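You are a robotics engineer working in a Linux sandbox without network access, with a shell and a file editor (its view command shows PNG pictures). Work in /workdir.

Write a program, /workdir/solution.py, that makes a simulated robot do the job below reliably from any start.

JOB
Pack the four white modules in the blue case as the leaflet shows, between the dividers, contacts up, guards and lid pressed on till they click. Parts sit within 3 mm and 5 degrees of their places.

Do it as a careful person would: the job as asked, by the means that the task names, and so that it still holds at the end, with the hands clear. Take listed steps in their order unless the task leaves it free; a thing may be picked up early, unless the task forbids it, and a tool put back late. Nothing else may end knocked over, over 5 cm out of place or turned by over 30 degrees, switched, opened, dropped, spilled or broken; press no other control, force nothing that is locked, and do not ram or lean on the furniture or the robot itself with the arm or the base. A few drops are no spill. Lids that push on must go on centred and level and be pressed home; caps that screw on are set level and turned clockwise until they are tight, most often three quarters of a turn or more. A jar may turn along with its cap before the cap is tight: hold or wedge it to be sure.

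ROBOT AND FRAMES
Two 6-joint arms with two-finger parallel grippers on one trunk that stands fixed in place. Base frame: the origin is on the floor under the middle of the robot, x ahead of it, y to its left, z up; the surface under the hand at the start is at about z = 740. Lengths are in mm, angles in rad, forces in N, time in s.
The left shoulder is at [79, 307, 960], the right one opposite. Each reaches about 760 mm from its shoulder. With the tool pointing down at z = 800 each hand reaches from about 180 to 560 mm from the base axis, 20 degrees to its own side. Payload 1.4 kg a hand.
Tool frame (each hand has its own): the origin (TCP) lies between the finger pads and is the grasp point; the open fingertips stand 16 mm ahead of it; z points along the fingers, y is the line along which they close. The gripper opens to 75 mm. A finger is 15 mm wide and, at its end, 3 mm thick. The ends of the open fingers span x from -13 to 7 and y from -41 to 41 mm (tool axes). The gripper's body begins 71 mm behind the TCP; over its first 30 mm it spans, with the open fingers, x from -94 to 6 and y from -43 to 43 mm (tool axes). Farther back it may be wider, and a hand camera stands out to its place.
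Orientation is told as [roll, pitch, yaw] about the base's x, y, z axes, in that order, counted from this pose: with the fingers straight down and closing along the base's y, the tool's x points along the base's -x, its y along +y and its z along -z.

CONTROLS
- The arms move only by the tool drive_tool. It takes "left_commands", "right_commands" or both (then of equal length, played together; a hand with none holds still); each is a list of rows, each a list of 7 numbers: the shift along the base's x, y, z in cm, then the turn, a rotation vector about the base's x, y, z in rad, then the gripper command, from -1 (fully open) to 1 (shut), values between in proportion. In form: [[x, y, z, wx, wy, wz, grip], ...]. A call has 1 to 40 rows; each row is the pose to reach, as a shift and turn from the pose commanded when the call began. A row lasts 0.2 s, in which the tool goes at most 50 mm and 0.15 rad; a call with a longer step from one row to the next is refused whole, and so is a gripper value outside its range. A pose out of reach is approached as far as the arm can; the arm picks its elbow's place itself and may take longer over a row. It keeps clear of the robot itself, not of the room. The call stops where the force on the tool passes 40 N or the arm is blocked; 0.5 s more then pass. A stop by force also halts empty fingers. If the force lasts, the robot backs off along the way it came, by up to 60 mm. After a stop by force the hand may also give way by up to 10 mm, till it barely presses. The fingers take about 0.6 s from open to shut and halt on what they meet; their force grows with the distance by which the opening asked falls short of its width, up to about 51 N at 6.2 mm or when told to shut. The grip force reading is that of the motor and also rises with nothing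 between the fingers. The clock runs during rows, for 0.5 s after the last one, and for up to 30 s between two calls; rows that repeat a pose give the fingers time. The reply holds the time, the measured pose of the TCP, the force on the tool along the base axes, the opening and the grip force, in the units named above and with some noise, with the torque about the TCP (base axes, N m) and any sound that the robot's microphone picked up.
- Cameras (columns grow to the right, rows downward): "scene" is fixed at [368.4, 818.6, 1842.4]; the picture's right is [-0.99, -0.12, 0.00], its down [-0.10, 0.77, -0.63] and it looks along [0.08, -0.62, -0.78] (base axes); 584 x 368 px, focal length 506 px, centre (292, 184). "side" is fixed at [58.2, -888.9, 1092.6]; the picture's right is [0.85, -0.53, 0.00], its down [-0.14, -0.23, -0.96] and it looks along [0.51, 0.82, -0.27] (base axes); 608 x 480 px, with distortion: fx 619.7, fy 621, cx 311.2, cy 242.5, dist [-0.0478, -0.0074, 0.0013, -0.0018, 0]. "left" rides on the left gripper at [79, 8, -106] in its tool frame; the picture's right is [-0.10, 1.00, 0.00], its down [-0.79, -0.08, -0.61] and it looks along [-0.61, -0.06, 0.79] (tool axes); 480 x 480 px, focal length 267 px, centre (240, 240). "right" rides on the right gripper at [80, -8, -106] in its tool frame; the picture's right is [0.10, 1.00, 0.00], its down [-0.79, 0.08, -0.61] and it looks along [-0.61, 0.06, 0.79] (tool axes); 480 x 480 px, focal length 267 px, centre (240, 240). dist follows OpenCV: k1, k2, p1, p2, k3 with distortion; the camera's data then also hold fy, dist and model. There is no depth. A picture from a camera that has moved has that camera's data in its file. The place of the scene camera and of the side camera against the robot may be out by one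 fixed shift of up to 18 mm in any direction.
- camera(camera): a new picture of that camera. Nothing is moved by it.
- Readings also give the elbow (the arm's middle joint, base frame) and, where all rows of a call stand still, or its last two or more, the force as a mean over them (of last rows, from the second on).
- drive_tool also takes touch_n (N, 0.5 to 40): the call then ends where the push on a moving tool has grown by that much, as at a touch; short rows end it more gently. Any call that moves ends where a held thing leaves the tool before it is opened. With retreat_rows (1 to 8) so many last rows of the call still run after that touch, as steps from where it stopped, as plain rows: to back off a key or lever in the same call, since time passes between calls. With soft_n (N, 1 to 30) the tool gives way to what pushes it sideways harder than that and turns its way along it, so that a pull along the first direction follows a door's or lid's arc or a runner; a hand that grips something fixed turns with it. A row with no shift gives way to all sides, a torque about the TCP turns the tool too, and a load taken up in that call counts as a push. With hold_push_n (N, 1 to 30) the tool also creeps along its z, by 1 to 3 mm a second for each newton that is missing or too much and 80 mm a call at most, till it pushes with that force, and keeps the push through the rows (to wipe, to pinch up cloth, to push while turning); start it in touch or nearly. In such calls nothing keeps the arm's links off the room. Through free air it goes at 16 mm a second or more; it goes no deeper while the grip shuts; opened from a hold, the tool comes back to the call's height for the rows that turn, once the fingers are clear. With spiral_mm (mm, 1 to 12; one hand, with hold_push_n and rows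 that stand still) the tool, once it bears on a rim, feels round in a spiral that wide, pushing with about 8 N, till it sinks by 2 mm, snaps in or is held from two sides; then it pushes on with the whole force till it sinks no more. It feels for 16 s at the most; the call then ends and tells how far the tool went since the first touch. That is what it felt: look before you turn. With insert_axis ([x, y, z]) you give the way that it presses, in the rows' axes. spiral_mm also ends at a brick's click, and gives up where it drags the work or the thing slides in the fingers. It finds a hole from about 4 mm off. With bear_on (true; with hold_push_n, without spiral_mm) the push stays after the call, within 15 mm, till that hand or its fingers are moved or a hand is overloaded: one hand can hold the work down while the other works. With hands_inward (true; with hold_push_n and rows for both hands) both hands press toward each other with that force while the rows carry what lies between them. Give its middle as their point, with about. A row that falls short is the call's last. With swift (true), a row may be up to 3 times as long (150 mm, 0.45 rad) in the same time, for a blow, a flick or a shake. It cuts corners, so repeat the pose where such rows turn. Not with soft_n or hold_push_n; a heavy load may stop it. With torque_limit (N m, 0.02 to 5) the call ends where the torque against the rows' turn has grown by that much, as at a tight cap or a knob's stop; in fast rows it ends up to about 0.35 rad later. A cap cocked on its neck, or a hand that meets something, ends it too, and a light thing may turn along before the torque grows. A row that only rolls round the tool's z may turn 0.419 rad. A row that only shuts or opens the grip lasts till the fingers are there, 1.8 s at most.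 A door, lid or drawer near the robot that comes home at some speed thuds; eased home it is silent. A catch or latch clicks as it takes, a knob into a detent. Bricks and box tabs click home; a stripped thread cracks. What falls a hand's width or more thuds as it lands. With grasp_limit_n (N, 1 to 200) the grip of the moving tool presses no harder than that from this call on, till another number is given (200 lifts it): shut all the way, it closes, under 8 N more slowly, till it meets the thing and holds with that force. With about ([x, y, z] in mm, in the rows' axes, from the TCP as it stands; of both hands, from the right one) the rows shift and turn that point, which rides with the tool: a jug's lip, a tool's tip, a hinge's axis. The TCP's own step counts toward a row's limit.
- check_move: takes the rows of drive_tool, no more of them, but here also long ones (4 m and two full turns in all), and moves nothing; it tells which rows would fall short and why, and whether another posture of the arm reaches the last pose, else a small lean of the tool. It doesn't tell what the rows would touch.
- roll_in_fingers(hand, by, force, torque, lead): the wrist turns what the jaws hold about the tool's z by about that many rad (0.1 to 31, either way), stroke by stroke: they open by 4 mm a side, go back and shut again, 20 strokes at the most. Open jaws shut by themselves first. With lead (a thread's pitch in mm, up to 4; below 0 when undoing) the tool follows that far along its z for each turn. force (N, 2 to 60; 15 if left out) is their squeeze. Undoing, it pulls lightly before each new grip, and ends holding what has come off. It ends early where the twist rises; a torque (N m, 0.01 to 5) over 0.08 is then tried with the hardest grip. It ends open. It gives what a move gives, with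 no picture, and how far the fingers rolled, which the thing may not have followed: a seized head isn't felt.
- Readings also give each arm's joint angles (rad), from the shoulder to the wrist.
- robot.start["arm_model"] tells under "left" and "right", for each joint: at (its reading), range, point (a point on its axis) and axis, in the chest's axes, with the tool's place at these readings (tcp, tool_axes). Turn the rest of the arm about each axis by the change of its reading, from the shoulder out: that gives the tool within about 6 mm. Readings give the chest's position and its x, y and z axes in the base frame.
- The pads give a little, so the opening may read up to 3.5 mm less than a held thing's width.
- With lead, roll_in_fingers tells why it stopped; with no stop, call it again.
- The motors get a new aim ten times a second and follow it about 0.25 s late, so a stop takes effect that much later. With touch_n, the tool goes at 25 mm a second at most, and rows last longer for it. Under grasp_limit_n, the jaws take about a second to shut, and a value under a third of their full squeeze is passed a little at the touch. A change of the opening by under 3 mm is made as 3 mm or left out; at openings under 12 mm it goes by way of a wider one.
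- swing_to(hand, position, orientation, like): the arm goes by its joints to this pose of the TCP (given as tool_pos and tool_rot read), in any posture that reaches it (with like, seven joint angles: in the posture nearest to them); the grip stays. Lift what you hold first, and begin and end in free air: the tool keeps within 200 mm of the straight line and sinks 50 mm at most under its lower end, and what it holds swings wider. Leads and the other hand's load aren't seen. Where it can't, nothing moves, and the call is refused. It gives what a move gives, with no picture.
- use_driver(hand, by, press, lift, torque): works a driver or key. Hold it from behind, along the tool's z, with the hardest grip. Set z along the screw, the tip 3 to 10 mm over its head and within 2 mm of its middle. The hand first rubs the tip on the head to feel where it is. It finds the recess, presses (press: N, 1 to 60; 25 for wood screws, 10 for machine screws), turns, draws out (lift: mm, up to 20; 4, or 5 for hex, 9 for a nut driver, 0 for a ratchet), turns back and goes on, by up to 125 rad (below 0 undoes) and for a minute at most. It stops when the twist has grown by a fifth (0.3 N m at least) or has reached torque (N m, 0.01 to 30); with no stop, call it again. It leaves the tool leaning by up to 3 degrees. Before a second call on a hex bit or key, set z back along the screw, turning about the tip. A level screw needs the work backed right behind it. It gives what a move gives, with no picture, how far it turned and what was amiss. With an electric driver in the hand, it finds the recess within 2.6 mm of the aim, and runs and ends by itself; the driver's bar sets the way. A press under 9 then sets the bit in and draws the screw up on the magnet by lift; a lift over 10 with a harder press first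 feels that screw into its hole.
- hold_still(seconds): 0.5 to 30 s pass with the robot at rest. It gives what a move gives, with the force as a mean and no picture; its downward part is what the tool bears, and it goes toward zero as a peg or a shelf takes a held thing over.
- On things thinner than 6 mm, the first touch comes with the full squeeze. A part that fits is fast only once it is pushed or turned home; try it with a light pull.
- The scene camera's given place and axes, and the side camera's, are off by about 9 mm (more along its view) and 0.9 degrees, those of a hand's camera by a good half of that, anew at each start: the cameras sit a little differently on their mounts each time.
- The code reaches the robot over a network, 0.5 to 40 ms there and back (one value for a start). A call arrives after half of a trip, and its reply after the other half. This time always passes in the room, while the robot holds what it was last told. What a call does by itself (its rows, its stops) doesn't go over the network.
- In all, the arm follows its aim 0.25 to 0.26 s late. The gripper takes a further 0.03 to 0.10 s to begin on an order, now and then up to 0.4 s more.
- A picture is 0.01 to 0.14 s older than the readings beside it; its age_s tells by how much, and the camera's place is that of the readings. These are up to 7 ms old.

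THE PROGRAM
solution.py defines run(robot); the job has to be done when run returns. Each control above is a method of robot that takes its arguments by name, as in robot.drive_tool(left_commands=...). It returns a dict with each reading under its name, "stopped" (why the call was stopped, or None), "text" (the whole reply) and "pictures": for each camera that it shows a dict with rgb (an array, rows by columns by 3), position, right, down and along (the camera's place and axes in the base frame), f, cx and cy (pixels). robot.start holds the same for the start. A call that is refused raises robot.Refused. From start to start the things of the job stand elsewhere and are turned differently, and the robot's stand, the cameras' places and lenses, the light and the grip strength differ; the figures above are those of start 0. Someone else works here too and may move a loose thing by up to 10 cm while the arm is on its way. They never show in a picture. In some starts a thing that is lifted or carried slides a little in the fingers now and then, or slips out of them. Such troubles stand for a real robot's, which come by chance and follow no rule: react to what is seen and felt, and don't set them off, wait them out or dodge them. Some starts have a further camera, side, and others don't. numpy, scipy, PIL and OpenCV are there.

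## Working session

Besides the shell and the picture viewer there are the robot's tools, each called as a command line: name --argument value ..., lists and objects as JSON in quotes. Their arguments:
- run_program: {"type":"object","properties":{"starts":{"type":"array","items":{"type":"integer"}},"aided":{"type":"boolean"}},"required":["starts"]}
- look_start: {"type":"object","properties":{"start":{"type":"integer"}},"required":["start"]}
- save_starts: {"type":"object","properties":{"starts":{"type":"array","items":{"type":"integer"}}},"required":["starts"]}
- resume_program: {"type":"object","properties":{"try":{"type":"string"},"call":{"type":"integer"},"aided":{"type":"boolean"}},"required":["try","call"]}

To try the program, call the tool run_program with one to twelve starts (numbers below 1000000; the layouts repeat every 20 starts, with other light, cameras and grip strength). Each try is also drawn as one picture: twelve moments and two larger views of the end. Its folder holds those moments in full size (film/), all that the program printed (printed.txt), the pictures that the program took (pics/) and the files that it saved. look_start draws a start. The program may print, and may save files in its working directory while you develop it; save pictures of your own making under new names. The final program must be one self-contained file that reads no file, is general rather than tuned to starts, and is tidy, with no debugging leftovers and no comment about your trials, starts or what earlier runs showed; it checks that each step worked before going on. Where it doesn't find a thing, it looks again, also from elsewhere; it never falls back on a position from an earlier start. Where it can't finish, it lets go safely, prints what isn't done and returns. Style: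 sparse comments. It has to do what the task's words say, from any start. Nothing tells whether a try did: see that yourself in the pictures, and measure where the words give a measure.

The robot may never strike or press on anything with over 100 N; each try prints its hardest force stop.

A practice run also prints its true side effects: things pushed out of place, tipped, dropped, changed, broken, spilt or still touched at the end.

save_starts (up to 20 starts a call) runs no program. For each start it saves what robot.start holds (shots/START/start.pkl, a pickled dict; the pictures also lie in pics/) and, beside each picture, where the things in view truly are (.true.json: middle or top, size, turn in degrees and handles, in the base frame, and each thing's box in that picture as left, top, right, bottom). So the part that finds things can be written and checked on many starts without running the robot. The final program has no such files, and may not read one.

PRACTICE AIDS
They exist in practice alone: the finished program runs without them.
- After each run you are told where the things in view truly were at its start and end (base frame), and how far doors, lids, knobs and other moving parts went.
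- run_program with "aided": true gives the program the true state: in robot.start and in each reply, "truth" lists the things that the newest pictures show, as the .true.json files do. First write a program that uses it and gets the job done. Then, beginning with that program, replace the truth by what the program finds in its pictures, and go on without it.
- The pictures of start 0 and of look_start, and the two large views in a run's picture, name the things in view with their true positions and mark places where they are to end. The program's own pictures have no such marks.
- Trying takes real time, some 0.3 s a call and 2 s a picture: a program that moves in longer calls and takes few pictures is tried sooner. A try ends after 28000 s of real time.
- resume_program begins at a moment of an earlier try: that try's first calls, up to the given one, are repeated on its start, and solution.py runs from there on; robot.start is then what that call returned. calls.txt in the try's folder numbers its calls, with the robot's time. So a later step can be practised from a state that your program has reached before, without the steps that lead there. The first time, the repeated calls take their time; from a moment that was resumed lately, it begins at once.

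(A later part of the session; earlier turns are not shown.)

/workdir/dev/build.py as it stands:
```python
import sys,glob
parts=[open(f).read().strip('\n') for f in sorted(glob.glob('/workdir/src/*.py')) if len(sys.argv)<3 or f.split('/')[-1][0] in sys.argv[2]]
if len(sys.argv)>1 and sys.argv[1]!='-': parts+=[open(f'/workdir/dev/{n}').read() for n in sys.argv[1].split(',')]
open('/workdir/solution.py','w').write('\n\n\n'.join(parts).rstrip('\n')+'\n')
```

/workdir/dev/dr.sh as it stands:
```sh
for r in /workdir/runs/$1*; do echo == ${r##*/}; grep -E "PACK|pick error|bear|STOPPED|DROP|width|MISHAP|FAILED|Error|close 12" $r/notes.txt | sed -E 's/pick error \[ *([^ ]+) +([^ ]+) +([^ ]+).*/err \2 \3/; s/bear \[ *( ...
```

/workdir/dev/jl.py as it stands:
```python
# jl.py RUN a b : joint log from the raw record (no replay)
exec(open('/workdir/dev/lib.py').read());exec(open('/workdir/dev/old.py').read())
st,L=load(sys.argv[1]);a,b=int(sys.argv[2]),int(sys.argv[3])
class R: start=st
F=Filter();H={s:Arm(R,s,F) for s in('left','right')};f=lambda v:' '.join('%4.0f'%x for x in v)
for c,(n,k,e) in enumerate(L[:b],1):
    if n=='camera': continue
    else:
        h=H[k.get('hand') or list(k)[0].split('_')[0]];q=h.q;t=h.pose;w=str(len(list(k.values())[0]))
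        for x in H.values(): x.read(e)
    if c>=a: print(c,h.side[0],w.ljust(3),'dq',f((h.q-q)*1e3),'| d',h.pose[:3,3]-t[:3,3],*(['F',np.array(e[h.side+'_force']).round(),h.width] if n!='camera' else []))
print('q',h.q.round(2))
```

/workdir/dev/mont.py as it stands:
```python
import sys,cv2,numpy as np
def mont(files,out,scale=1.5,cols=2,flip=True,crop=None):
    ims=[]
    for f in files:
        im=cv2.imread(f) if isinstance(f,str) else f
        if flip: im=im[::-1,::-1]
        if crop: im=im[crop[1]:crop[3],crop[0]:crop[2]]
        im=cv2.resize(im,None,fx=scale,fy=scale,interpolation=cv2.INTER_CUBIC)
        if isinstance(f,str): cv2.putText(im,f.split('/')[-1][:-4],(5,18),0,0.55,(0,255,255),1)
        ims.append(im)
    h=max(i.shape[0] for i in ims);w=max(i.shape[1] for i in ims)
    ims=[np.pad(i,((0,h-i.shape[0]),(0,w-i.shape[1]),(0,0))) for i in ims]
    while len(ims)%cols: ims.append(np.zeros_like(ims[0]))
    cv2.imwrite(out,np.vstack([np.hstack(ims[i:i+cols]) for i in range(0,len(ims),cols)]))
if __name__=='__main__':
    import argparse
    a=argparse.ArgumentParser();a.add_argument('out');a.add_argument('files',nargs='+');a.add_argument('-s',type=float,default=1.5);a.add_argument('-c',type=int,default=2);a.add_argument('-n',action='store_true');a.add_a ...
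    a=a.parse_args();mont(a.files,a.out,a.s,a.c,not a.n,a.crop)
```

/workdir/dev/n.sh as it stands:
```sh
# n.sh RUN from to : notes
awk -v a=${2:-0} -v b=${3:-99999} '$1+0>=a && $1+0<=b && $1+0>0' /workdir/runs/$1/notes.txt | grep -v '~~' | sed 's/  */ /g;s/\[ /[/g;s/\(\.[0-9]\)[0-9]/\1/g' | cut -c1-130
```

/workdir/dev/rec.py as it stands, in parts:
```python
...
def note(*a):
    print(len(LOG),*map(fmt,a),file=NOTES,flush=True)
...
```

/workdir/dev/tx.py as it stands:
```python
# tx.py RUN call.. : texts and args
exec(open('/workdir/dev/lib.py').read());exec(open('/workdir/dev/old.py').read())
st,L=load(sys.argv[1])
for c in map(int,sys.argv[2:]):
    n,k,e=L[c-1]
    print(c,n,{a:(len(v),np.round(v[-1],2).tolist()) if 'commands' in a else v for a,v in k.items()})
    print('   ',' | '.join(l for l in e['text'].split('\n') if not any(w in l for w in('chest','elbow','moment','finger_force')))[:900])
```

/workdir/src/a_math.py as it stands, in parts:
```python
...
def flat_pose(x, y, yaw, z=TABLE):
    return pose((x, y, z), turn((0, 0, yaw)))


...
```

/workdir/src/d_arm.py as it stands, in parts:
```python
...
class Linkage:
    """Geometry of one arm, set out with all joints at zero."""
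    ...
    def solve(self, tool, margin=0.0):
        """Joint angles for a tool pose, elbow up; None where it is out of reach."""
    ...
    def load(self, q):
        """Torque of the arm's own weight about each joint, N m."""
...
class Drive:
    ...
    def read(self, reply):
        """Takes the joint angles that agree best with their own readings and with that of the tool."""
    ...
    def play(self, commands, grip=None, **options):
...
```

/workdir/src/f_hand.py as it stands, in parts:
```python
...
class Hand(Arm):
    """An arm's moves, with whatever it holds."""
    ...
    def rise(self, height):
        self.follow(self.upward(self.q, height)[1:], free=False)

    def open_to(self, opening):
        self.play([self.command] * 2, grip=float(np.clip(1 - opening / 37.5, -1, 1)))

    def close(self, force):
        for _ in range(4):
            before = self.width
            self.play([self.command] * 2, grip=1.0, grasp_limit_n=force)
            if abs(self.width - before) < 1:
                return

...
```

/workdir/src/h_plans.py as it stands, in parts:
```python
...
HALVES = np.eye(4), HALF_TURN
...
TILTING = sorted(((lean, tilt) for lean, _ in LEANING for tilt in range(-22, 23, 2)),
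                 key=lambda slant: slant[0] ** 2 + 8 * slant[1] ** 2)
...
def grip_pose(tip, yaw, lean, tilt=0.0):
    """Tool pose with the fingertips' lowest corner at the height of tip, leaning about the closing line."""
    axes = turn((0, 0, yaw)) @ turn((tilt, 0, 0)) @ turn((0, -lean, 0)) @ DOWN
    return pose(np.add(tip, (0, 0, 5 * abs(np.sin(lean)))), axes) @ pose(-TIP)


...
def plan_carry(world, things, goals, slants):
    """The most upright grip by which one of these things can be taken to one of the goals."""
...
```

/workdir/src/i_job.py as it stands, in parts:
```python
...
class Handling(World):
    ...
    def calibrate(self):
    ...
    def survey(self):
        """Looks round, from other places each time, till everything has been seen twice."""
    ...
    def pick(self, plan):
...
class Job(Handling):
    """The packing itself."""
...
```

run_program --starts '[114,99,105,125,120,121,122,124]' --aided true

```text
start 114: the program ran to its end; ended at 148 s after 85 calls; force stops 0; side effects: none; picture: runs/026_start114/film.png
truly, at the start (base frame, mm): transit case middle [560.0, -101.0, 764.0], turned -86.0 degrees; long divider middle [595.0, 180.0, 771.0], turned -90.0 degrees; long divider middle [640.0, 180.0, 771.0], turned -90.0 degrees; cross divider middle [550.0, 180.0, 771.0], turned -90.0 degrees; white module middle [383.0, -234.0, 772.0], turned 0.0 degrees; white module middle [478.0, -304.0, 772.0], turned -23.0 degrees; white module middle [381.0, -419.0, 772.0], turned 3.0 degrees; white module middle [410.0, -506.0, 772.0], turned 2.0 degrees; contact guard middle [400.0, -11.0, 746.0], turned 9.0 degrees; contact guard middle [543.0, 65.0, 746.0], turned 4.0 degrees; contact guard middle [379.0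, 114.0, 746.0], turned -26.0 degrees; contact guard middle [426.0, 238.0, 746.0], turned -176.0 degrees; case lid middle [633.0, -367.0, 773.0], turned -107.0 degrees
truly, at the end (base frame, mm): transit case middle [560.0, -101.0, 764.0], turned -86.0 degrees; long divider middle [362.0, 462.0, 741.0], turned -91.0 degrees; long divider middle [427.0, 466.0, 741.0], turned -88.0 degrees; cross divider middle [550.0, 180.0, 771.0], turned -90.0 degrees; white module middle [383.0, -234.0, 772.0], turned 0.0 degrees; white module middle [478.0, -304.0, 772.0], turned -23.0 degrees; white module middle [381.0, -419.0, 772.0], turned 3.0 degrees; white module middle [410.0, -506.0, 772.0], turned 2.0 degrees; contact guard middle [400.0, -11.0, 746.0], turned 9.0 degrees; contact guard middle [543.0, 65.0, 746.0], turned 4.0 degrees; contact guard middle [379.0, 114.0, 746.0], turned -26.0 degrees; contact guard middle [426.0, 238.0, 746.0], turned -176.0 degrees; case lid middle [633.0, -367.0, 773.0], turned -107.0 degrees

start 99: the program ran to its end; ended at 161 s after 91 calls; force stops 0; side effects: none; picture: runs/026_start99/film.png
truly, at the start (base frame, mm): transit case middle [540.0, -85.0, 764.0], turned -83.0 degrees; long divider middle [595.0, 180.0, 771.0], turned -90.0 degrees; long divider middle [640.0, 180.0, 771.0], turned -90.0 degrees; cross divider middle [550.0, 180.0, 771.0], turned -90.0 degrees; white module middle [420.0, -258.0, 772.0], turned -33.0 degrees; white module middle [497.0, -340.0, 772.0], turned -1.0 degrees; white module middle [479.0, -414.0, 772.0], turned -10.0 degrees; white module middle [529.0, -493.0, 772.0], turned 14.0 degrees; contact guard middle [385.0, -18.0, 746.0], turned 11.0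 degrees; contact guard middle [412.0, 93.0, 746.0], turned 15.0 degrees; contact guard middle [407.0, 230.0, 746.0], turned 7.0 degrees; contact guard middle [461.0, 299.0, 746.0], turned 8.0 degrees; case lid middle [673.0, -381.0, 773.0], turned -80.0 degrees
truly, at the end (base frame, mm): transit case middle [540.0, -85.0, 764.0], turned -83.0 degrees; long divider middle [345.0, 466.0, 741.0], turned -91.0 degrees; long divider middle [412.0, 470.0, 741.0], turned -92.0 degrees; cross divider middle [550.0, 180.0, 771.0], turned -90.0 degrees; white module middle [420.0, -258.0, 772.0], turned -33.0 degrees; white module middle [497.0, -340.0, 772.0], turned -1.0 degrees; white module middle [479.0, -414.0, 772.0], turned -10.0 degrees; white module middle [529.0, -493.0, 772.0], turned 14.0 degrees; contact guard middle [385.0, -18.0, 746.0], turned 11.0 degrees; contact guard middle [412.0, 93.0, 746.0], turned 15.0 degrees; contact guard middle [407.0, 230.0, 746.0], turned 7.0 degrees; contact guard middle [461.0, 299.0, 746.0], turned 8.0 degrees; case lid middle [673.0, -381.0, 773.0], turned -80.0 degrees

start 105: the program ran to its end; ended at 150 s after 87 calls; force stops 0; side effects: none; picture: runs/026_start105/film.png
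truly, at the start (base frame, mm): transit case middle [573.0, -143.0, 764.0], turned 50.0 degrees; long divider middle [595.0, 130.0, 771.0], turned -90.0 degrees; long divider middle [640.0, 130.0, 771.0], turned -90.0 degrees; cross divider middle [550.0, 130.0, 771.0], turned -90.0 degrees; white module middle [392.0, -251.0, 772.0], turned 9.0 degrees; white module middle [441.0, -363.0, 772.0], turned -22.0 degrees; white module middle [465.0, -458.0, 772.0], turned 17.0 degrees; white module middle [494.0, -569.0, 772.0], turned 11.0 degrees; contact guard middle [361.0, -108.0, 746.0], turned -1.0 degrees; contact guard middle [536.0, 31.0, 746.0], turned -8.0 degrees; contact guard middle [363.0, 141.0, 746.0], turned 21.0 degrees; contact guard middle [445.0, 167.0, 746.0], turned -46.0 degrees; case lid middle [604.0, -395.0, 773.0], turned -91.0 degrees
truly, at the end (base frame, mm): transit case middle [573.0, -143.0, 764.0], turned 50.0 degrees; long divider middle [371.0, 462.0, 741.0], turned -95.0 degrees; long divider middle [431.0, 463.0, 741.0], turned -90.0 degrees; cross divider middle [550.0, 130.0, 771.0], turned -90.0 degrees; white module middle [392.0, -251.0, 772.0], turned 9.0 degrees; white module middle [441.0, -363.0, 772.0], turned -22.0 degrees; white module middle [465.0, -458.0, 772.0], turned 17.0 degrees; white module middle [494.0, -569.0, 772.0], turned 11.0 degrees; contact guard middle [361.0, -108.0, 746.0], turned -1.0 degrees; contact guard middle [536.0, 31.0, 746.0], turned -8.0 degrees; contact guard middle [363.0, 141.0, 746.0], turned 21.0 degrees; contact guard middle [445.0, 167.0, 746.0], turned -46.0 degrees; case lid middle [604.0, -395.0, 773.0], turned -91.0 degrees

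start 125: the program ran to its end; ended at 154 s after 90 calls; force stops 0; side effects: none; picture: runs/026_start125/film.png
truly, at the start (base frame, mm): transit case middle [573.0, -143.0, 764.0], turned 50.0 degrees; long divider middle [595.0, 130.0, 771.0], turned -90.0 degrees; long divider middle [640.0, 130.0, 771.0], turned -90.0 degrees; cross divider middle [550.0, 130.0, 771.0], turned -90.0 degrees; white module middle [392.0, -251.0, 772.0], turned 9.0 degrees; white module middle [441.0, -363.0, 772.0], turned -22.0 degrees; white module middle [466.0, -458.0, 772.0], turned 17.0 degrees; white module middle [494.0, -569.0, 772.0], turned 11.0 degrees; contact guard middle [361.0, -108.0, 746.0], turned -1.0 degrees; contact guard middle [536.0, 31.0, 746.0], turned -8.0 degrees; contact guard middle [363.0, 141.0, 746.0], turned 21.0 degrees; contact guard middle [445.0, 167.0, 746.0], turned -46.0 degrees; case lid middle [604.0, -395.0, 773.0], turned -91.0 degrees
truly, at the end (base frame, mm): transit case middle [573.0, -143.0, 764.0], turned 50.0 degrees; long divider middle [373.0, 462.0, 741.0], turned -89.0 degrees; long divider middle [433.0, 461.0, 741.0], turned -93.0 degrees; cross divider middle [550.0, 130.0, 771.0], turned -90.0 degrees; white module middle [392.0, -251.0, 772.0], turned 9.0 degrees; white module middle [441.0, -363.0, 772.0], turned -22.0 degrees; white module middle [466.0, -458.0, 772.0], turned 17.0 degrees; white module middle [494.0, -569.0, 772.0], turned 11.0 degrees; contact guard middle [361.0, -108.0, 746.0], turned -1.0 degrees; contact guard middle [536.0, 31.0, 746.0], turned -8.0 degrees; contact guard middle [363.0, 141.0, 746.0], turned 21.0 degrees; contact guard middle [445.0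, 167.0, 746.0], turned -46.0 degrees; case lid middle [604.0, -395.0, 773.0], turned -91.0 degrees

start 120: the program ran to its end; ended at 189 s after 109 calls; force stops 0; side effects: none; picture: runs/026_start120/film.png
truly, at the start (base frame, mm): transit case middle [572.0, -127.0, 764.0], turned -23.0 degrees; long divider middle [595.0, 180.0, 771.0], turned -90.0 degrees; long divider middle [640.0, 180.0, 771.0], turned -90.0 degrees; cross divider middle [550.0, 180.0, 771.0], turned -90.0 degrees; white module middle [418.0, -283.0, 772.0], turned 10.0 degrees; white module middle [461.0, -351.0, 772.0], turned -2.0 degrees; white module middle [453.0, -411.0, 772.0], turned -12.0 degrees; white module middle [453.0, -525.0, 772.0], turned 14.0 degrees; contact guard middle [510.0, 27.0, 746.0], turned 35.0 degrees; contact guard middle [407.0, 44.0, 746.0], turned 127.0 degrees; contact guard middle [370.0, 199.0, 746.0], turned -29.0 degrees; contact guard middle [401.0, 320.0, 746.0], turned 12.0 degrees; case lid middle [612.0, -422.0, 773.0], turned -97.0 degrees
truly, at the end (base frame, mm): transit case middle [572.0, -127.0, 764.0], turned -23.0 degrees; long divider middle [365.0, 462.0, 741.0], turned -90.0 degrees; long divider middle [421.0, 470.0, 741.0], turned -91.0 degrees; cross divider middle [550.0, 180.0, 771.0], turned -90.0 degrees; white module middle [418.0, -283.0, 772.0], turned 10.0 degrees; white module middle [461.0, -351.0, 772.0], turned -2.0 degrees; white module middle [453.0, -411.0, 772.0], turned -12.0 degrees; white module middle [453.0, -525.0, 772.0], turned 14.0 degrees; contact guard middle [510.0, 27.0, 746.0], turned 35.0 degrees; contact guard middle [407.0, 44.0, 746.0], turned 127.0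 degrees; contact guard middle [370.0, 199.0, 746.0], turned -29.0 degrees; contact guard middle [401.0, 320.0, 746.0], turned 12.0 degrees; case lid middle [612.0, -422.0, 773.0], turned -97.0 degrees

start 121: the program ran to its end; ended at 146 s after 84 calls; force stops 0; side effects: none; picture: runs/026_start121/film.png
truly, at the start (base frame, mm): transit case middle [585.0, -105.0, 764.0], turned -152.0 degrees; long divider middle [595.0, 180.0, 771.0], turned -90.0 degrees; long divider middle [640.0, 180.0, 771.0], turned -90.0 degrees; cross divider middle [550.0, 180.0, 771.0], turned -90.0 degrees; white module middle [389.0, -211.0, 772.0], turned 7.0 degrees; white module middle [439.0, -289.0, 772.0], turned 3.0 degrees; white module middle [417.0, -394.0, 772.0], turned -6.0 degrees; white module middle [445.0, -466.0, 772.0], turned 26.0 degrees; contact guard middle [384.0, -20.0, 746.0], turned -27.0 degrees; contact guard middle [373.0, 119.0, 746.0], turned -115.0 degrees; contact guard middle [454.0, 205.0, 746.0], turned 10.0 degrees; contact guard middle [355.0, 236.0, 746.0], turned -11.0 degrees; case lid middle [602.0, -377.0, 773.0], turned -93.0 degrees
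truly, at the end (base frame, mm): transit case middle [585.0, -105.0, 764.0], turned -152.0 degrees; long divider middle [372.0, 449.0, 741.0], turned -91.0 degrees; long divider middle [431.0, 451.0, 741.0], turned -92.0 degrees; cross divider middle [550.0, 180.0, 771.0], turned -90.0 degrees; white module middle [389.0, -211.0, 772.0], turned 7.0 degrees; white module middle [439.0, -289.0, 772.0], turned 3.0 degrees; white module middle [417.0, -394.0, 772.0], turned -6.0 degrees; white module middle [445.0, -466.0, 772.0], turned 26.0 degrees; contact guard middle [384.0, -20.0, 746.0], turned -27.0 degrees; contact guard middle [373.0, 119.0, 746.0], turned -115.0 degrees; contact guard middle [454.0, 205.0, 746.0], turned 10.0 degrees; contact guard middle [355.0, 236.0, 746.0], turned -11.0 degrees; case lid middle [602.0, -377.0, 773.0], turned -93.0 degrees

start 122: the program ran to its end; ended at 153 s after 88 calls; force stops 0; side effects: none; picture: runs/026_start122/film.png
truly, at the start (base frame, mm): transit case middle [594.0, -58.0, 764.0], turned -102.0 degrees; long divider middle [595.0, 230.0, 771.0], turned -90.0 degrees; long divider middle [640.0, 230.0, 771.0], turned -90.0 degrees; cross divider middle [550.0, 230.0, 771.0], turned -90.0 degrees; white module middle [392.0, -204.0, 772.0], turned 10.0 degrees; white module middle [483.0, -273.0, 772.0], turned 7.0 degrees; white module middle [483.0, -360.0, 772.0], turned -168.0 degrees; white module middle [373.0, -436.0, 772.0], turned -1.0 degrees; contact guard middle [466.0, 48.0, 746.0], turned 1.0 degrees; contact guard middle [368.0, 85.0, 746.0], turned 7.0 degrees; contact guard middle [431.0, 217.0, 746.0], turned -20.0 degrees; contact guard middle [419.0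, 302.0, 746.0], turned 19.0 degrees; case lid middle [625.0, -330.0, 773.0], turned -92.0 degrees
truly, at the end (base frame, mm): transit case middle [594.0, -58.0, 764.0], turned -102.0 degrees; long divider middle [367.0, 462.0, 741.0], turned -91.0 degrees; long divider middle [430.0, 464.0, 741.0], turned -92.0 degrees; cross divider middle [550.0, 230.0, 771.0], turned -90.0 degrees; white module middle [392.0, -204.0, 772.0], turned 10.0 degrees; white module middle [483.0, -273.0, 772.0], turned 7.0 degrees; white module middle [483.0, -360.0, 772.0], turned -168.0 degrees; white module middle [373.0, -436.0, 772.0], turned -1.0 degrees; contact guard middle [466.0, 48.0, 746.0], turned 1.0 degrees; contact guard middle [368.0, 85.0, 746.0], turned 7.0 degrees; contact guard middle [431.0, 217.0, 746.0], turned -20.0 degrees; contact guard middle [419.0, 302.0, 746.0], turned 19.0 degrees; case lid middle [625.0, -330.0, 773.0], turned -92.0 degrees

start 124: the program ran to its end; ended at 134 s after 78 calls; force stops 0; side effects: none; picture: runs/026_start124/film.png
truly, at the start (base frame, mm): transit case middle [572.0, -44.0, 764.0], turned -10.0 degrees; long divider middle [595.0, 230.0, 771.0], turned -90.0 degrees; long divider middle [640.0, 230.0, 771.0], turned -90.0 degrees; cross divider middle [550.0, 230.0, 771.0], turned -90.0 degrees; white module middle [492.0, -210.0, 772.0], turned 36.0 degrees; white module middle [465.0, -291.0, 772.0], turned -2.0 degrees; white module middle [483.0, -342.0, 772.0], turned 4.0 degrees; white module middle [537.0, -478.0, 772.0], turned -19.0 degrees; contact guard middle [387.0, 67.0, 746.0], turned 3.0 degrees; contact guard middle [402.0, 205.0, 746.0], turned -6.0 degrees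; contact guard middle [404.0, 274.0, 746.0], turned 21.0 degrees; contact guard middle [385.0, 348.0, 746.0], turned -28.0 degrees; case lid middle [612.0, -278.0, 773.0], turned -90.0 degrees
truly, at the end (base frame, mm): transit case middle [572.0, -44.0, 764.0], turned -10.0 degrees; long divider middle [353.0, 467.0, 763.0], turned -90.0 degrees; long divider middle [431.0, 472.0, 741.0], turned -89.0 degrees; cross divider middle [550.0, 230.0, 771.0], turned -90.0 degrees; white module middle [492.0, -210.0, 772.0], turned 36.0 degrees; white module middle [465.0, -291.0, 772.0], turned -2.0 degrees; white module middle [483.0, -342.0, 772.0], turned 4.0 degrees; white module middle [537.0, -478.0, 772.0], turned -19.0 degrees; contact guard middle [387.0, 67.0, 746.0], turned 3.0 degrees; contact guard middle [402.0, 205.0, 746.0], turned -6.0 degrees; contact guard middle [404.0, 274.0, 746.0], turned 21.0 degrees; contact guard middle [385.0, 348.0, 746.0], turned -28.0 degrees; case lid middle [612.0, -278.0, 773.0], turned -90.0 degrees
```

```bash
cd /workdir && sh dev/dr.sh 026
```

```text
== 026_start105

PACK left [642.8 130.9  748.3] -16;err -0.0 0.0;close 12 4.2 19.1;close 12 4.4 13.0;(0.,3.2) 0.0 1.6 w 4.4 13.0;(0.4,3.5) -0.2 2.5 w 4.2 12.2;(0.8,3.7) 0.2 6.9 w 4.1 11.9;(0.,3.2) -1.8 2.5 w 3.6 8.8;(0.,4.) 0.3 6.5 w 2.2 54.9;(0.,4.) 12.2 21.7 w 2.2 54.8;DROP True [ 0.5 -0.2  0.8  0.   -0.0  0.  ];
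PACK left [598.0 129.4 748.2] -6;err 0.5 0.5;close 12 2.8 13.7;(0.,3.2) 0.3 1.5 w 2.8 13.8;(0.4,3.5) -0.0 2.8 w 2.8 13.2;(0.8,3.7) 0.3 8.7 w 2.8 13.4;(0.,4.) 4.9 11.1 w 2.8 13.1;DROP True [ 0.2 -0.2  0.4  0.   -0.   -0.  ];
== 026_start114

PACK left [642.1 168.0 748.3] -16;err -0.1 -0.5;close 12 3.6 14.2;(0.,3.2) -0.1 1.8 w 3.6 14.5;(0.4,3.5) 1.2 7.8 w 3.4 14.0;(0.,3.2) 0.8 5.0 w 3.4 13.8;(0.,4.) -0.6 5.3 w 2.0 60.2;(0.,4.) 16.8 26.3 w 1.9 60.0;DROP True [-0.2 -0.1  4.3 -0.   -0.0 -0.  ];
PACK left [593.9 170.9 748.1] -4;err -0.6 0.3;close 12 2.4 30.9;close 12 2.6 15.1;(0.,3.2) 0.2 11.4 w 2.7 15.6;(0.,3.2) 3.2 7.8 w 2.6 15.7;(0.,4.) 9.1 20.4 w 2.0 59.7;DROP True [-0.7 -0.2  4.1  0.   -0.   -0.  ];
== 026_start120

PACK left [634.8 173.5 748.3 ] -14;err -0.3 0.1;close 12 0.6 0.0;width 0.6;MISHAP the long divider did not come with the fingers;
PACK left [637.9  169.3 748.3] -14;MISHAP the left arm cannot reach its aim;
PACK left [639.5 167.9 749.2] -16;MISHAP the left arm cannot reach its aim;
PACK left [639.0 168.0 749.0] -18;err -2.7 0.0;close 12 3.4 12.4;(0.,3.2) 0.4 12.6 w 3.4 12.2;(0.,4.) 15.3 24.4 w 2.1 50.6;DROP True [-1.   -0.2   5.0 -0.   -0.0  0.  ];
PACK left [592.7  168.2 748.2] -6;err -2.3 1.8;close 12 2.9 8.5;(0.,3.2) 0.0 13.7 w 2.9 8.6;(0.,4.) 11.7 19.5 w 2.9 8.5;DROP True [-0.8 -0.   -1.9  0.   -0.    0.  ];
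== 026_start121

PACK left [644.1 190.5 748.3] -14;err -4.1 -1.9;close 12 3.8 13.1;(0.,3.2) 0.0 2.3 w 3.8 12.9;(0.4,3.5) 0.6 4.3 w 3.6 12.3;(0.,3.2) 1.9 8.2 w 3.8 12.5;(0.,4.) 15.6 23.9 w 2.7 7.6;DROP True [-0.1  0.4  3.3  0.0 -0.0 -0.  ];
PACK left [597.5  190.3 748.2] -4;err 0.4 -0.2;close 12 2.7 13.0;(0.,3.2) 0.1 5.5 w 2.7 12.3;(0.,3.2) 0.4 3.7 w 2.7 12.4;(0.,3.2) -0.2 2.9 w 2.7 12.5;(0.,4.) 6.6 11.9 w 2.2 50.5;DROP True [-0.6  0.1  1.5  0.    0.0 -0.  ];
== 026_start122

PACK left [645.9 228.3 748.3] -16;err -0.1 0.8;close 12 4.0 13.1;(0.,3.2) 0.7 1. w 4.0 13.0;(0.4,3.5) 0.1 0.2 w 4.0 13.4;(0.8,3.7) 0.5 1.0 w 4.0 13.2;(1.3,4.) 0.1 1.5 w 4.0 13.2;(1.7,4.2) 2.1 7.4 w 4.3 13.7;(0.8,3.7) 0.1 6.6 w 4.3 14.4;DROP True [ 1.1  0.1   0.9  0.0 -0.0  0.  ];
PACK left [600.1 227.7 748.2] -6;err -0.9 -0.0;close 12 2.9 13.8;(0.,3.2) 0.5 1.1 w 2.9 13.7;(0.4,3.5) 0.0 5.9 w 2.9 13.9;(0.,3.2) -0.7 4.3 w 2.9 14.2;(0.,3.2) 0.1 4.4 w 2.9 13.9;(0.,4.) 11.5 18.3 w 2.2 59.6;DROP True [ 0.1 -0.0  0.1 -0.   -0.0 -0.  ];
== 026_start124

PACK left [644.9 226.1 748.1] -14;err -0.9 -0.1;close 12 3.8 9.5;(0.,3.2) 2.2 12.5 w 4.0 10.4;(0.,4.) 7.5 12.6 w 2.9 5.6;DROP True [-1.0  0.1  2.0  0.0 -0.   -0.  ];
PACK left [597.6 227.1 748.1] -4;err 7.2 8.0;close 12 2.7 19.4;close 12 2.7 12.2;(0.,3.2) 1.3 5.3 w 2.7 11.5;(0.,3.2) 0.0 5.0 w 2.7 12.2;(0.,3.2) 3.6 9.4 w 2.7 11.8;(0.,4.) 5.8 11.4 w 2.3 49.6;DROP True [ 2.4 -0.1 -7.2 -0.   -0.0 -0.  ];
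== 026_start125

PACK left [644.2  124.4 748.3] -16;err 1.1 0.6;close 12 4.6 12.3;(0.,3.2) 0.3 1.9 w 4.6 12.4;(0.4,3.5) 0.0 0.3 w 4.6 12.4;(0.8,3.7) 0.4 0.2 w 4.6 11.6;(1.3,4.) 0.3 8.7 w 4.5 11.7;(0.4,3.5) -1.0 6.8 w 4.2 10.0;(0.,4.) 11.9 23.4 w 2.1 54.8;DROP True [ 0.7  0.1 -0.3   0.0 -0.0  0.0];
PACK left [596.6 126.1 748.2] -8;err -1.0 -0.1;close 12 2.8 12.9;(0.,3.2) 0.1 1.4 w 2.8 13.2;(0.4,3.5) -0.4 4.4 w 2.8 13.1;(0.,3.2) -0.0 8.7 w 2.7 12.3;(0.,4.) 6.7 15.4 w 2.1 55.0;DROP True [ 0.4  0.1  0.2  0.0 -0.0  0.0];
== 026_start99

PACK left [653.0 168.9 748.7] -18;err 0.4 -0.1;close 12 4.6 11.4;(0.,3.2) 2.4 1.9 w 4.6 11.9;(0.4,3.5) 1.0 0.1 w 4.6 12.0;(0.8,3.7) 2.6 5.8 w 4.6 11.8;(0.,3.2) -1.4 6.5 w 4.4 10.9;(0.,4.) 10.9 23.3 w 2.2 51.9;DROP True [ 1.2  0.1  0.3   0.   -0.0 -0.  ];
PACK left [610.3 168.2 748.6] -8;err 0.2 -0.5;close 12 2.6 18.5;close 12 2.6 26.5;close 12 2.9 13.1;(0.,3.2) 1.0 1.3 w 2.9 12.9;(0.4,3.5) 0.3 0.5 w 2.9 12.7;(0.8,3.7) -0.0 11.3 w 2.9 13.0;(0.,4.) 7.3 19.7 w 2.2 52.2;DROP True [-0.2  0.0  0.3  0.0 -0.0 -0.  ];
```

```bash
cd /workdir && grep -h "close 60" runs/026_*/notes.txt runs/025_*/notes.txt | awk '{printf "%s/%s ", $4,$5}'; echo; sh dev/n.sh 026_start120 | head -24; python3 dev/jl.py 026_start120 23 42; sh dev/n.sh 026_start124 40
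```

```text
2.20/55.20 2.80/13.80 2.00/59.90 2.00/60.20 2.10/50.60 2.90/8.70 3.40/11.20 2.20/50.10 2.20/60.10 2.20/60.40 3.60/8.00 2.30/50.10 2.10/54.80 2.10/54.80 2.20/52.40 2.20/51.80 2.70/8.70 2.90/11.80 2.00/54.90 2.60/14.00 2.30/54.70 2.20/55.40 0.00/46.00 2.60/15.50 2.00/55.20 2.70/14.90 2.20/52.30 2.20/51.80 2.00/53.70 2.70/8.80 2.00/51.70 2.20/52.10 
12 miss 12 l gu19/42 0.7
14 miss 14 l mo42/78 0.7
16 miss 16 r mo356/396 0.7
20 PACK left [634.8 173.5 748.3 ] -14
29 pick error [0.7 -0.3 0.1 0. -0. 0. ]
32 close 12 0.6 0.0
32 width 0.6
35 MISHAP the long divider did not come with the fingers
35 PACK left [637.9 169.3 748.3] -14
37 MISHAP the left arm cannot reach its aim
39 PACK left [639.5 167.9 749.2] -16
41 MISHAP the left arm cannot reach its aim
43 PACK left [639.0 168.0 749.0] -18
56 pick error [1.1 -2.7 0.0 0.0 0. -0. ]
59 close 12 3.4 12.4
60 bear [0. 3.2] [0.4 -2.1 12.6] 3.4 12.2
62 close 60 2.1 50.6
63 bear [0. 4.] [15.3 -5.1 24.4] 2.1 50.6
65 DROP True [-1. -0.2 5.0 -0. -0.0 0. ]
75 PACK left [592.7 168.2 748.2] -6
89 pick error [1.1 -2.3 1.8 0. -0. 0. ]
92 close 12 2.9 8.5
93 bear [0. 3.2] [0.0 -1.5 13.7] 2.9 8.6
95 close 60 2.9 8.7
23 l 3   dq    2   23   45  -39  -14   -2 | d [ -3.5  -1.9 -23.9] F [-0. -1.  2.] 27.2
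25 l 6   dq    1   34   30  -42   11   -5 | d [ -2.4   1.5 -26.8] F [-8.  1.  1.] 27.2
26 l 3   dq    1   -1   -9   -3   -2    1 | d [ 2.4 -0.3  2.6] F [ 3. -0.  0.] 27.2
27 l 3   dq    2   -0    2   -2    2   -0 | d [ 0.1 -0.9 -0.1] F [0. 0. 0.] 27.2
28 l 3   dq   -0   -1   28   -9   -2   -0 | d [-4.4  0.6 -7.7] F [-2.  0. -0.] 27.2
29 l 3   dq   -0   -8  -14   -1   -0    0 | d [ 4.6 -0.6  8.8] F [ 6. -1.  0.] 27.2
30 l 3   dq    0    3  -28    8    0   -0 | d [ 4.6 -0.6  7. ] F [-2.  1.  1.] 27.2
31 l 2   dq   -0   -2  -10   12   -2   -1 | d [-0.4  0.1  2.9] F [ 6. -0.  4.] 0.6
32 l 2   dq    0    0    0    0    0    0 | d [0. 0. 0.] F [ 4. -0.  5.] 0.6
33 l 3   dq    0    6  -48   19   -0   -0 | d [ 5.5 -0.8 11.3] F [-1. -1. -0.] 0.6
34 l 2   dq    0   -1   22   -2    0    0 | d [-4.6  0.6 -7. ] F [-2. -0.  0.] 19.6
35 l 6   dq    0  -42   -3    0   -0    0 | d [ 5.8 -1.  24.7] F [ 1.  1. -2.] 19.6
36 l 4   dq  -48   -5  -13   42 -146  -35 | d [-7.   2.9 10.8] F [-8.  1.  0.] 27.6
38 l 28  dq -331 -1341 1522  110  136 -1973 | d [-396.2  174.4  108. ] F [4. 0. 0.] 27.6
39 r 10  dq  457 -264  283   69   23  307 | d [-21.5 146.4  -1.4] F [ 3. -2.  1.] 75.0
40 l 27  dq  329 1366 -1561 -120 -156 1963 | d [ 402.6 -174.7 -106.9] F [-6.  0.  0.] 27.6
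42 l 29  dq -340 -1363 1552  125  152 -1972 | d [-402.   176.8  108.5] F [3. 0. 2.] 27.6
q [-0.3 -0.1  2.   1.2  1.6 -0.3]
44 PACK left [597.6 227.1 748.1] -4
46 miss 46 l gu13/23 
55 pick error [-0.5 7.2 8.0 -0.0 0. -0. ]
58 close 12 2.7 19.4
61 close 12 2.7 12.2
62 bear [0. 3.2] [1.3 -2.0 5.3] 2.7 11.5
63 bear [0. 3.2] [0.0 -1.3 5.0] 2.7 12.2
64 bear [0. 3.2] [3.6 -2.8 9.4] 2.7 11.8
66 close 60 2.3 50.1
67 bear [0. 4.] [5.8 -3.4 11.4] 2.3 49.6
70 DROP True [2.4 -0.1 -7.2 -0. -0.0 -0. ]
78 real 202.7 cpu 20.1
```

```bash
cd /workdir && cat dev/lib.py; cat > /tmp/t.py <<'EOF'
exec(open('/workdir/dev/lib.py').read())
st=pickle.load(open('/workdir/shots/0/start.pkl','rb'));L=Linkage(st,'left')
print(L.limits.T)
for x in (550,595,610,640,652):
    row=[]
    for tilt in range(0,27,2):
        qs=[L.solve(flat_pose(x,170,-np.pi/2,748)@grip_pose((0,0,37),yaw,0,np.radians(s*tilt)),-.2) for yaw in(0,np.pi) for s in(1,-1)]
        row.append(max([q[2] for q in qs if q is not None],default=0))
    print(x,np.round(row,2))
EOF
python3 /tmp/t.py; python3 dev/tx.py 026_start120 95 62 | cut -c1-900; python3 dev/jl.py 026_start124 46 58
```

```text
import glob,pickle,sys,time,os
sys.path.insert(0,'/workdir/dev')
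for f in sorted(glob.glob('/workdir/src/*.py')): exec(compile(open(f).read(),f,'exec'))
np.set_printoptions(precision=1,suppress=True,linewidth=170)
from mont import mont
from layouts import layout
def draw(view,fits,scale=2):
    im=cv2.resize(view.rgb.astype(np.uint8)[:,:,::-1],None,fx=scale,fy=scale,interpolation=cv2.INTER_CUBIC)
    im=np.clip(255*(im/255.)**.75,0,255).astype(np.uint8)
    for f in fits:
        px=view.project(apply(f.pose,f.edges.points));off=f.edges.residuals(f.pose,f.found)[0]
        for p,w,o in zip(px,f.weight,off):
            col=(0,255,0) if w>0 and abs(o)<.5 else (0,255,255) if w>0 and abs(o)<1 else (255,0,255) if w>0 else (0,0,255)
            cv2.circle(im,tuple(np.round(((p+.5)*scale-.5)*8).astype(int)),6,col,-1,cv2.LINE_AA,3)
    return im[::-1,::-1].copy()
def label(fits): return ' '.join('%s%d/%d'%(f.shape.name[:2],f.hits,f.expected) for f in fits if f.expected)
def picture(view,fits,text,scale=1.1,crop=None):
    im=draw(view,fits,scale)
    if crop: im=im[int(crop[1]*scale):int(crop[3]*scale),int(crop[0]*scale):int(crop[2]*scale)].copy()
    cv2.putText(im,text,(5,18),0,.45,(0,255,255));return im
[[-2.5 -1.5  0.5 -1.5  0.1 -2. ]
 [ 2.9  2.   3.   1.5  3.   2. ]]
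550 [0.9 1.  1.1 1.2 1.3 1.3 1.4 1.5 1.5 1.6 1.6 1.7 1.7 1.8]
595 [0.  0.  0.5 0.7 0.8 0.9 1.  1.1 1.2 1.3 1.3 1.4 1.5 1.5]
610 [0.  0.  0.  0.  0.6 0.8 0.9 1.  1.1 1.1 1.2 1.3 1.4 1.4]
640 [0.  0.  0.  0.  0.  0.  0.  0.5 0.7 0.8 0.9 1.  1.1 1.2]
652 [0.  0.  0.  0.  0.  0.  0.  0.  0.5 0.7 0.8 0.9 1.  1.1]
95 drive_tool {'left_commands': (2, [0.0, 0.0, 0.0, 0.0, 0.0, 0.0, 1.0]), 'grasp_limit_n': 60}
    time_s: 165.6 | left_tool_pos: [601.5, 177.7, 820.2] | left_tool_rot: [-0.086, 0.028, 1.634] | left_force: [2.8, -0.3, 0.6] | left_mean force: [2.42, -0.17, 0.18] | left_gripper_width: 2.9 | left_joint angles: [0.141, 1.255, 0.0, 0.492, 1.306, 1.56, 1.777] | right_tool_pos: [249.4, -358.8, 957.1] | right_tool_rot: [0.002, 0.004, 0.0] | right_force: [-0.4, 1.3, -0.3] | right_mean force: [-0.67, 0.04, 0.62] | right_gripper_width: 75.0 | right_joint angles: [-0.248, -0.11, 0.0, 2.021, 1.236, 1.571, -0.248] | left joints allow a turn about the tool's z of: [0.0, -0.175]
62 drive_tool {'left_commands': (2, [0.0, 0.0, 0.0, 0.0, 0.0, 0.0, 1.0]), 'grasp_limit_n': 60}
    time_s: 117.9 | left_tool_pos: [636.3, 178.5, 820.1] | left_tool_rot: [-0.223, 0.049, 1.63] | left_force: [-3.5, 1.1, -0.7] | left_mean force: [-4.04, 0.99, -0.58] | left_gripper_width: 2.1 | left_joint angles: [0.133, 1.276, 0.0, 0.475, 1.162, 1.566, 1.768] | right_tool_pos: [250.2, -359.2, 958.5] | right_tool_rot: [0.0, -0.002, 0.002] | right_force: [-0.1, 0.2, 0.6] | right_mean force: [-0.43, -0.22, 0.72] | right_gripper_width: 75.0 | right_joint angles: [-0.248, -0.113, 0.0, 2.018, 1.236, 1.571, -0.25] | left joints allow a turn about the tool's z of: [0.0, -0.175]
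47 l 6   dq   -1   48   -7   -9    9   -0 | d [ -3.    1.  -23.6] F [-1. -0.  1.] 26.7
49 l 6   dq    0  -17  145 -108   -0    0 | d [ -6.    0.2 -28.4] F [ 8. -1. -1.] 26.7
50 l 3   dq   -0   -1    6   -7    0   -0 | d [ 0.4 -0.  -0.8] F [ 2.  1. -0.] 26.7
51 l 3   dq   -1   -2   17   -7   -2   -0 | d [-2.5  0.1 -3.6] F [ 7. -1. -1.] 26.7
52 l 3   dq   -2   -3   -9    6   -0   -2 | d [ 1.9 -0.1  3.9] F [ 1. -0. -1.] 26.7
53 l 3   dq    0   -0   -8    3   -0    2 | d [ 1.4 -0.   2.3] F [5. 0. 0.] 26.7
54 l 3   dq    2   -2    0   -2    2    0 | d [ 0.3 -0.   1. ] F [ 2. -0.  0.] 26.7
55 l 3   dq   -0  -15   61  -29    0    0 | d [-6.   0.2 -7.6] F [-1.  0. -1.] 26.7
56 l 3   dq   -0    0    0   -0    0   -0 | d [-0.  0. -0.] F [-1. -1.  0.] 26.7
57 l 2   dq    0   -1    2  -23    0    2 | d [ 5.2 -0.2  0.4] F [4. 0. 0.] 2.7
58 l 2   dq    0   -0    0    0   -0   -0 | d [-0.  0. -0.] F [4. 0. 0.] 2.7
q [0.  1.2 0.7 1.2 1.5 1.6]
```

```bash
cd /workdir && cat > /tmp/t.py <<'EOF'
exec(open('/workdir/dev/lib.py').read());exec(open('/workdir/dev/old.py').read())
for r in sorted(glob.glob('/workdir/runs/02[56]_*')):
    st,L=load(r.split('/')[-1])
    for c,(n,k,e) in enumerate(L):
        if k.get('grasp_limit_n')==60:
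            print(r[-12:],c+1,' '.join('%s%.1f/%.0f'%('*' if j==c else '',L[j][2]['left_gripper_width'],L[j][2]['left_finger_force']) for j in range(c-2,min(c+5,len(L))) if 'left_finger_force' in L[j][2]), '%.1f'%(e['time_s']-L[c-1][2]['time_s']))
EOF
python3 /tmp/t.py
```

```text
025_start100 44 2.7/10 2.7/9 *2.7/9 2.7/8 2.7/9 2.7/8 0.9
025_start100 73 2.9/12 2.7/12 *2.9/12 2.7/12 2.7/11 2.7/11 0.9
025_start105 34 2.8/8 2.8/8 *2.0/55 2.0/54 2.0/55 2.0/55 0.9
025_start105 61 2.8/14 2.6/14 *2.6/14 2.6/14 2.6/14 2.6/14 1.0
025_start112 74 3.6/12 3.6/12 *2.3/55 2.3/55 2.2/55 2.2/55 0.9
025_start112 75 3.6/12 2.3/55 *2.3/55 2.2/55 2.2/55 2.2/55 1.0
025_start112 106 2.7/14 2.7/13 *2.2/55 2.2/55 2.2/55 2.2/56 1.0
025_start114 45 0.0/46 0.0/46 *0.0/46 0.0/46 19.0/0 19.0/0 19.0/0 0.9
025_start114 232 2.6/16 2.6/16 *2.6/16 2.6/16 2.6/16 2.6/16 1.0
025_start125 44 2.5/14 2.5/14 *2.0/55 2.0/55 2.0/55 2.0/55 1.0
025_start125 76 2.7/15 2.7/15 *2.7/15 2.7/15 2.7/15 2.7/15 0.9
/025_start96 45 4.3/12 3.1/8 *2.2/52 2.2/52 2.2/52 2.2/52 0.9
/025_start96 80 2.8/12 2.8/12 *2.2/52 2.2/52 2.2/52 2.2/52 1.0
/025_start98 51 4.3/12 3.5/10 *2.0/54 2.0/54 2.0/54 2.0/54 1.0
/025_start98 52 3.5/10 2.0/54 *2.0/54 2.0/54 2.0/54 2.0/54 0.9
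/025_start98 87 2.7/8 2.7/9 *2.7/9 2.7/9 2.7/9 2.7/9 0.9
/025_start99 45 2.6/10 2.6/9 *2.0/52 2.0/52 2.0/52 2.0/52 0.9
/025_start99 80 2.6/12 2.6/12 *2.2/52 2.2/52 2.2/52 2.2/52 0.9
026_start105 41 3.6/9 2.8/8 *2.2/55 2.2/55 2.2/55 2.2/55 0.9
026_start105 73 2.8/13 2.8/13 *2.8/14 2.8/13 2.8/14 2.8/13 0.9
026_start114 40 3.4/14 3.4/14 *2.0/60 2.0/60 2.0/60 1.9/60 1.9/60 0.9
026_start114 41 3.4/14 2.0/60 *2.0/60 2.0/60 1.9/60 1.9/60 0.9
026_start114 71 2.6/16 2.6/16 *2.0/60 2.0/60 2.0/60 2.0/60 0.9
026_start120 62 3.4/12 2.9/9 *2.1/51 2.1/51 2.1/51 2.1/52 0.9
026_start120 95 2.9/9 2.9/8 *2.9/9 2.9/8 2.9/8 2.9/8 0.9
026_start121 38 3.8/12 3.6/12 *3.4/11 2.7/8 2.7/8 2.7/8 0.9
026_start121 70 2.7/12 2.7/12 *2.2/50 2.2/50 2.2/50 2.2/50 1.0
026_start122 37 4.3/14 2.5/15 *2.2/60 2.2/60 2.2/60 2.2/60 0.9
026_start122 74 2.9/14 2.9/14 *2.2/60 2.2/60 2.2/60 2.2/60 0.9
026_start124 31 4.0/10 3.6/9 *3.6/8 2.9/6 2.9/5 2.9/5 0.9
026_start124 66 2.7/12 2.7/12 *2.3/50 2.3/50 2.3/50 2.3/50 0.9
026_start125 45 4.2/10 2.8/10 *2.1/55 2.1/55 2.1/55 2.1/55 0.9
026_start125 76 2.7/12 2.7/12 *2.1/55 2.1/55 2.1/55 2.1/55 0.9
/026_start99 41 4.4/11 3.1/9 *2.2/52 2.2/52 2.2/52 2.2/52 0.9
/026_start99 77 2.9/13 2.6/12 *2.2/52 2.2/52 2.2/52 2.2/52 0.9
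```

```bash
cd /workdir && cat > dev/x4.py <<'EOF'
class Done(Exception): pass
def pinch(s,*a):
    def g(f,grip=1.0,n=2):
        s.play([s.command]*n,grip=grip,**({'grasp_limit_n':f} if f else {}));return '%s:%.1f/%.0f'%(f or grip,s.width,s.squeeze)
    for seq in ([60,60,200,60],[200,200,60,200],[60,12,60,12,60],[60,30,60,20,60],[25,40,60],[60,(.96,),60,(.93,),60],[60,5,60,5,60]):
        for k in range(7):
            s.open_to(14);s.close(12);out=['%.1f/%.0f'%(s.width,s.squeeze)]
            for f in seq:
                out.append(g(None,f[0]) if isinstance(f,tuple) else g(f))
                if s.squeeze>42: break
            note('T',*out)
    s.open_to(20);s.rise(40)
    raise Done
Hand.pinch=pinch
def work(s):
    s.calibrate();s.survey()
    plan=plan_carry(s,[s.things[3]],[flat_pose(370,0,np.pi/2,745)@h for h in HALVES],TILTING)
    try: s.pick(plan)
    except Done: pass
Job.work=work
EOF
python3 dev/build.py x4.py,rec.py
```

```text
(no output)
```

run_program --starts '[124,121]' --aided true

```text
start 124: the program ran to its end; ended at 362 s after 307 calls; force stops 0; side effects: none; picture: runs/027_start124/film.png
truly, at the start (base frame, mm): transit case middle [572.0, -44.0, 764.0], turned -10.0 degrees; long divider middle [595.0, 230.0, 771.0], turned -90.0 degrees; long divider middle [640.0, 230.0, 771.0], turned -90.0 degrees; cross divider middle [550.0, 230.0, 771.0], turned -90.0 degrees; white module middle [492.0, -210.0, 772.0], turned 36.0 degrees; white module middle [465.0, -291.0, 772.0], turned -2.0 degrees; white module middle [483.0, -342.0, 772.0], turned 4.0 degrees; white module middle [537.0, -478.0, 772.0], turned -19.0 degrees; contact guard middle [387.0, 67.0, 746.0], turned 3.0 degrees; contact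 guard middle [402.0, 205.0, 746.0], turned -6.0 degrees; contact guard middle [404.0, 274.0, 746.0], turned 21.0 degrees; contact guard middle [385.0, 348.0, 746.0], turned -28.0 degrees; case lid middle [612.0, -278.0, 773.0], turned -90.0 degrees
truly, at the end (base frame, mm): transit case middle [572.0, -44.0, 764.0], turned -10.0 degrees; long divider middle [595.0, 230.0, 771.0], turned -90.0 degrees; long divider middle [640.0, 230.0, 771.0], turned -90.0 degrees; cross divider middle [550.0, 228.0, 771.0], turned -90.0 degrees; white module middle [492.0, -210.0, 772.0], turned 36.0 degrees; white module middle [465.0, -291.0, 772.0], turned -2.0 degrees; white module middle [483.0, -342.0, 772.0], turned 4.0 degrees; white module middle [537.0, -478.0, 772.0], turned -19.0 degrees; contact guard middle [387.0, 67.0, 746.0], turned 3.0 degrees; contact guard middle [402.0, 205.0, 746.0], turned -6.0 degrees; contact guard middle [404.0, 274.0, 746.0], turned 21.0 degrees; contact guard middle [385.0, 348.0, 746.0], turned -28.0 degrees; case lid middle [612.0, -278.0, 773.0], turned -90.0 degrees

start 121: the program ran to its end; ended at 394 s after 322 calls; force stops 0; side effects: none; picture: runs/027_start121/film.png
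truly, at the start (base frame, mm): transit case middle [585.0, -105.0, 764.0], turned -152.0 degrees; long divider middle [595.0, 180.0, 771.0], turned -90.0 degrees; long divider middle [640.0, 180.0, 771.0], turned -90.0 degrees; cross divider middle [550.0, 180.0, 771.0], turned -90.0 degrees; white module middle [389.0, -211.0, 772.0], turned 7.0 degrees; white module middle [439.0, -289.0, 772.0], turned 3.0 degrees; white module middle [417.0, -394.0, 772.0], turned -6.0 degrees; white module middle [445.0, -466.0, 772.0], turned 26.0 degrees; contact guard middle [384.0, -20.0, 746.0], turned -27.0 degrees; contact guard middle [373.0, 119.0, 746.0], turned -115.0 degrees; contact guard middle [454.0, 205.0, 746.0], turned 10.0 degrees; contact guard middle [355.0, 236.0, 746.0], turned -11.0 degrees; case lid middle [602.0, -377.0, 773.0], turned -93.0 degrees
truly, at the end (base frame, mm): transit case middle [585.0, -105.0, 764.0], turned -152.0 degrees; long divider middle [595.0, 180.0, 771.0], turned -90.0 degrees; long divider middle [640.0, 180.0, 771.0], turned -90.0 degrees; cross divider middle [550.0, 178.0, 771.0], turned -90.0 degrees; white module middle [389.0, -211.0, 772.0], turned 7.0 degrees; white module middle [439.0, -289.0, 772.0], turned 3.0 degrees; white module middle [417.0, -394.0, 772.0], turned -6.0 degrees; white module middle [445.0, -466.0, 772.0], turned 26.0 degrees; contact guard middle [384.0, -20.0, 746.0], turned -27.0 degrees; contact guard middle [373.0, 119.0, 746.0], turned -115.0 degrees; contact guard middle [454.0, 205.0, 746.0], turned 10.0 degrees; contact guard middle [355.0, 236.0, 746.0], turned -11.0 degrees; case lid middle [602.0, -377.0, 773.0], turned -93.0 degrees; leaflet middle [875.0, -68.0, 873.0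], turned -90.0 degrees
```

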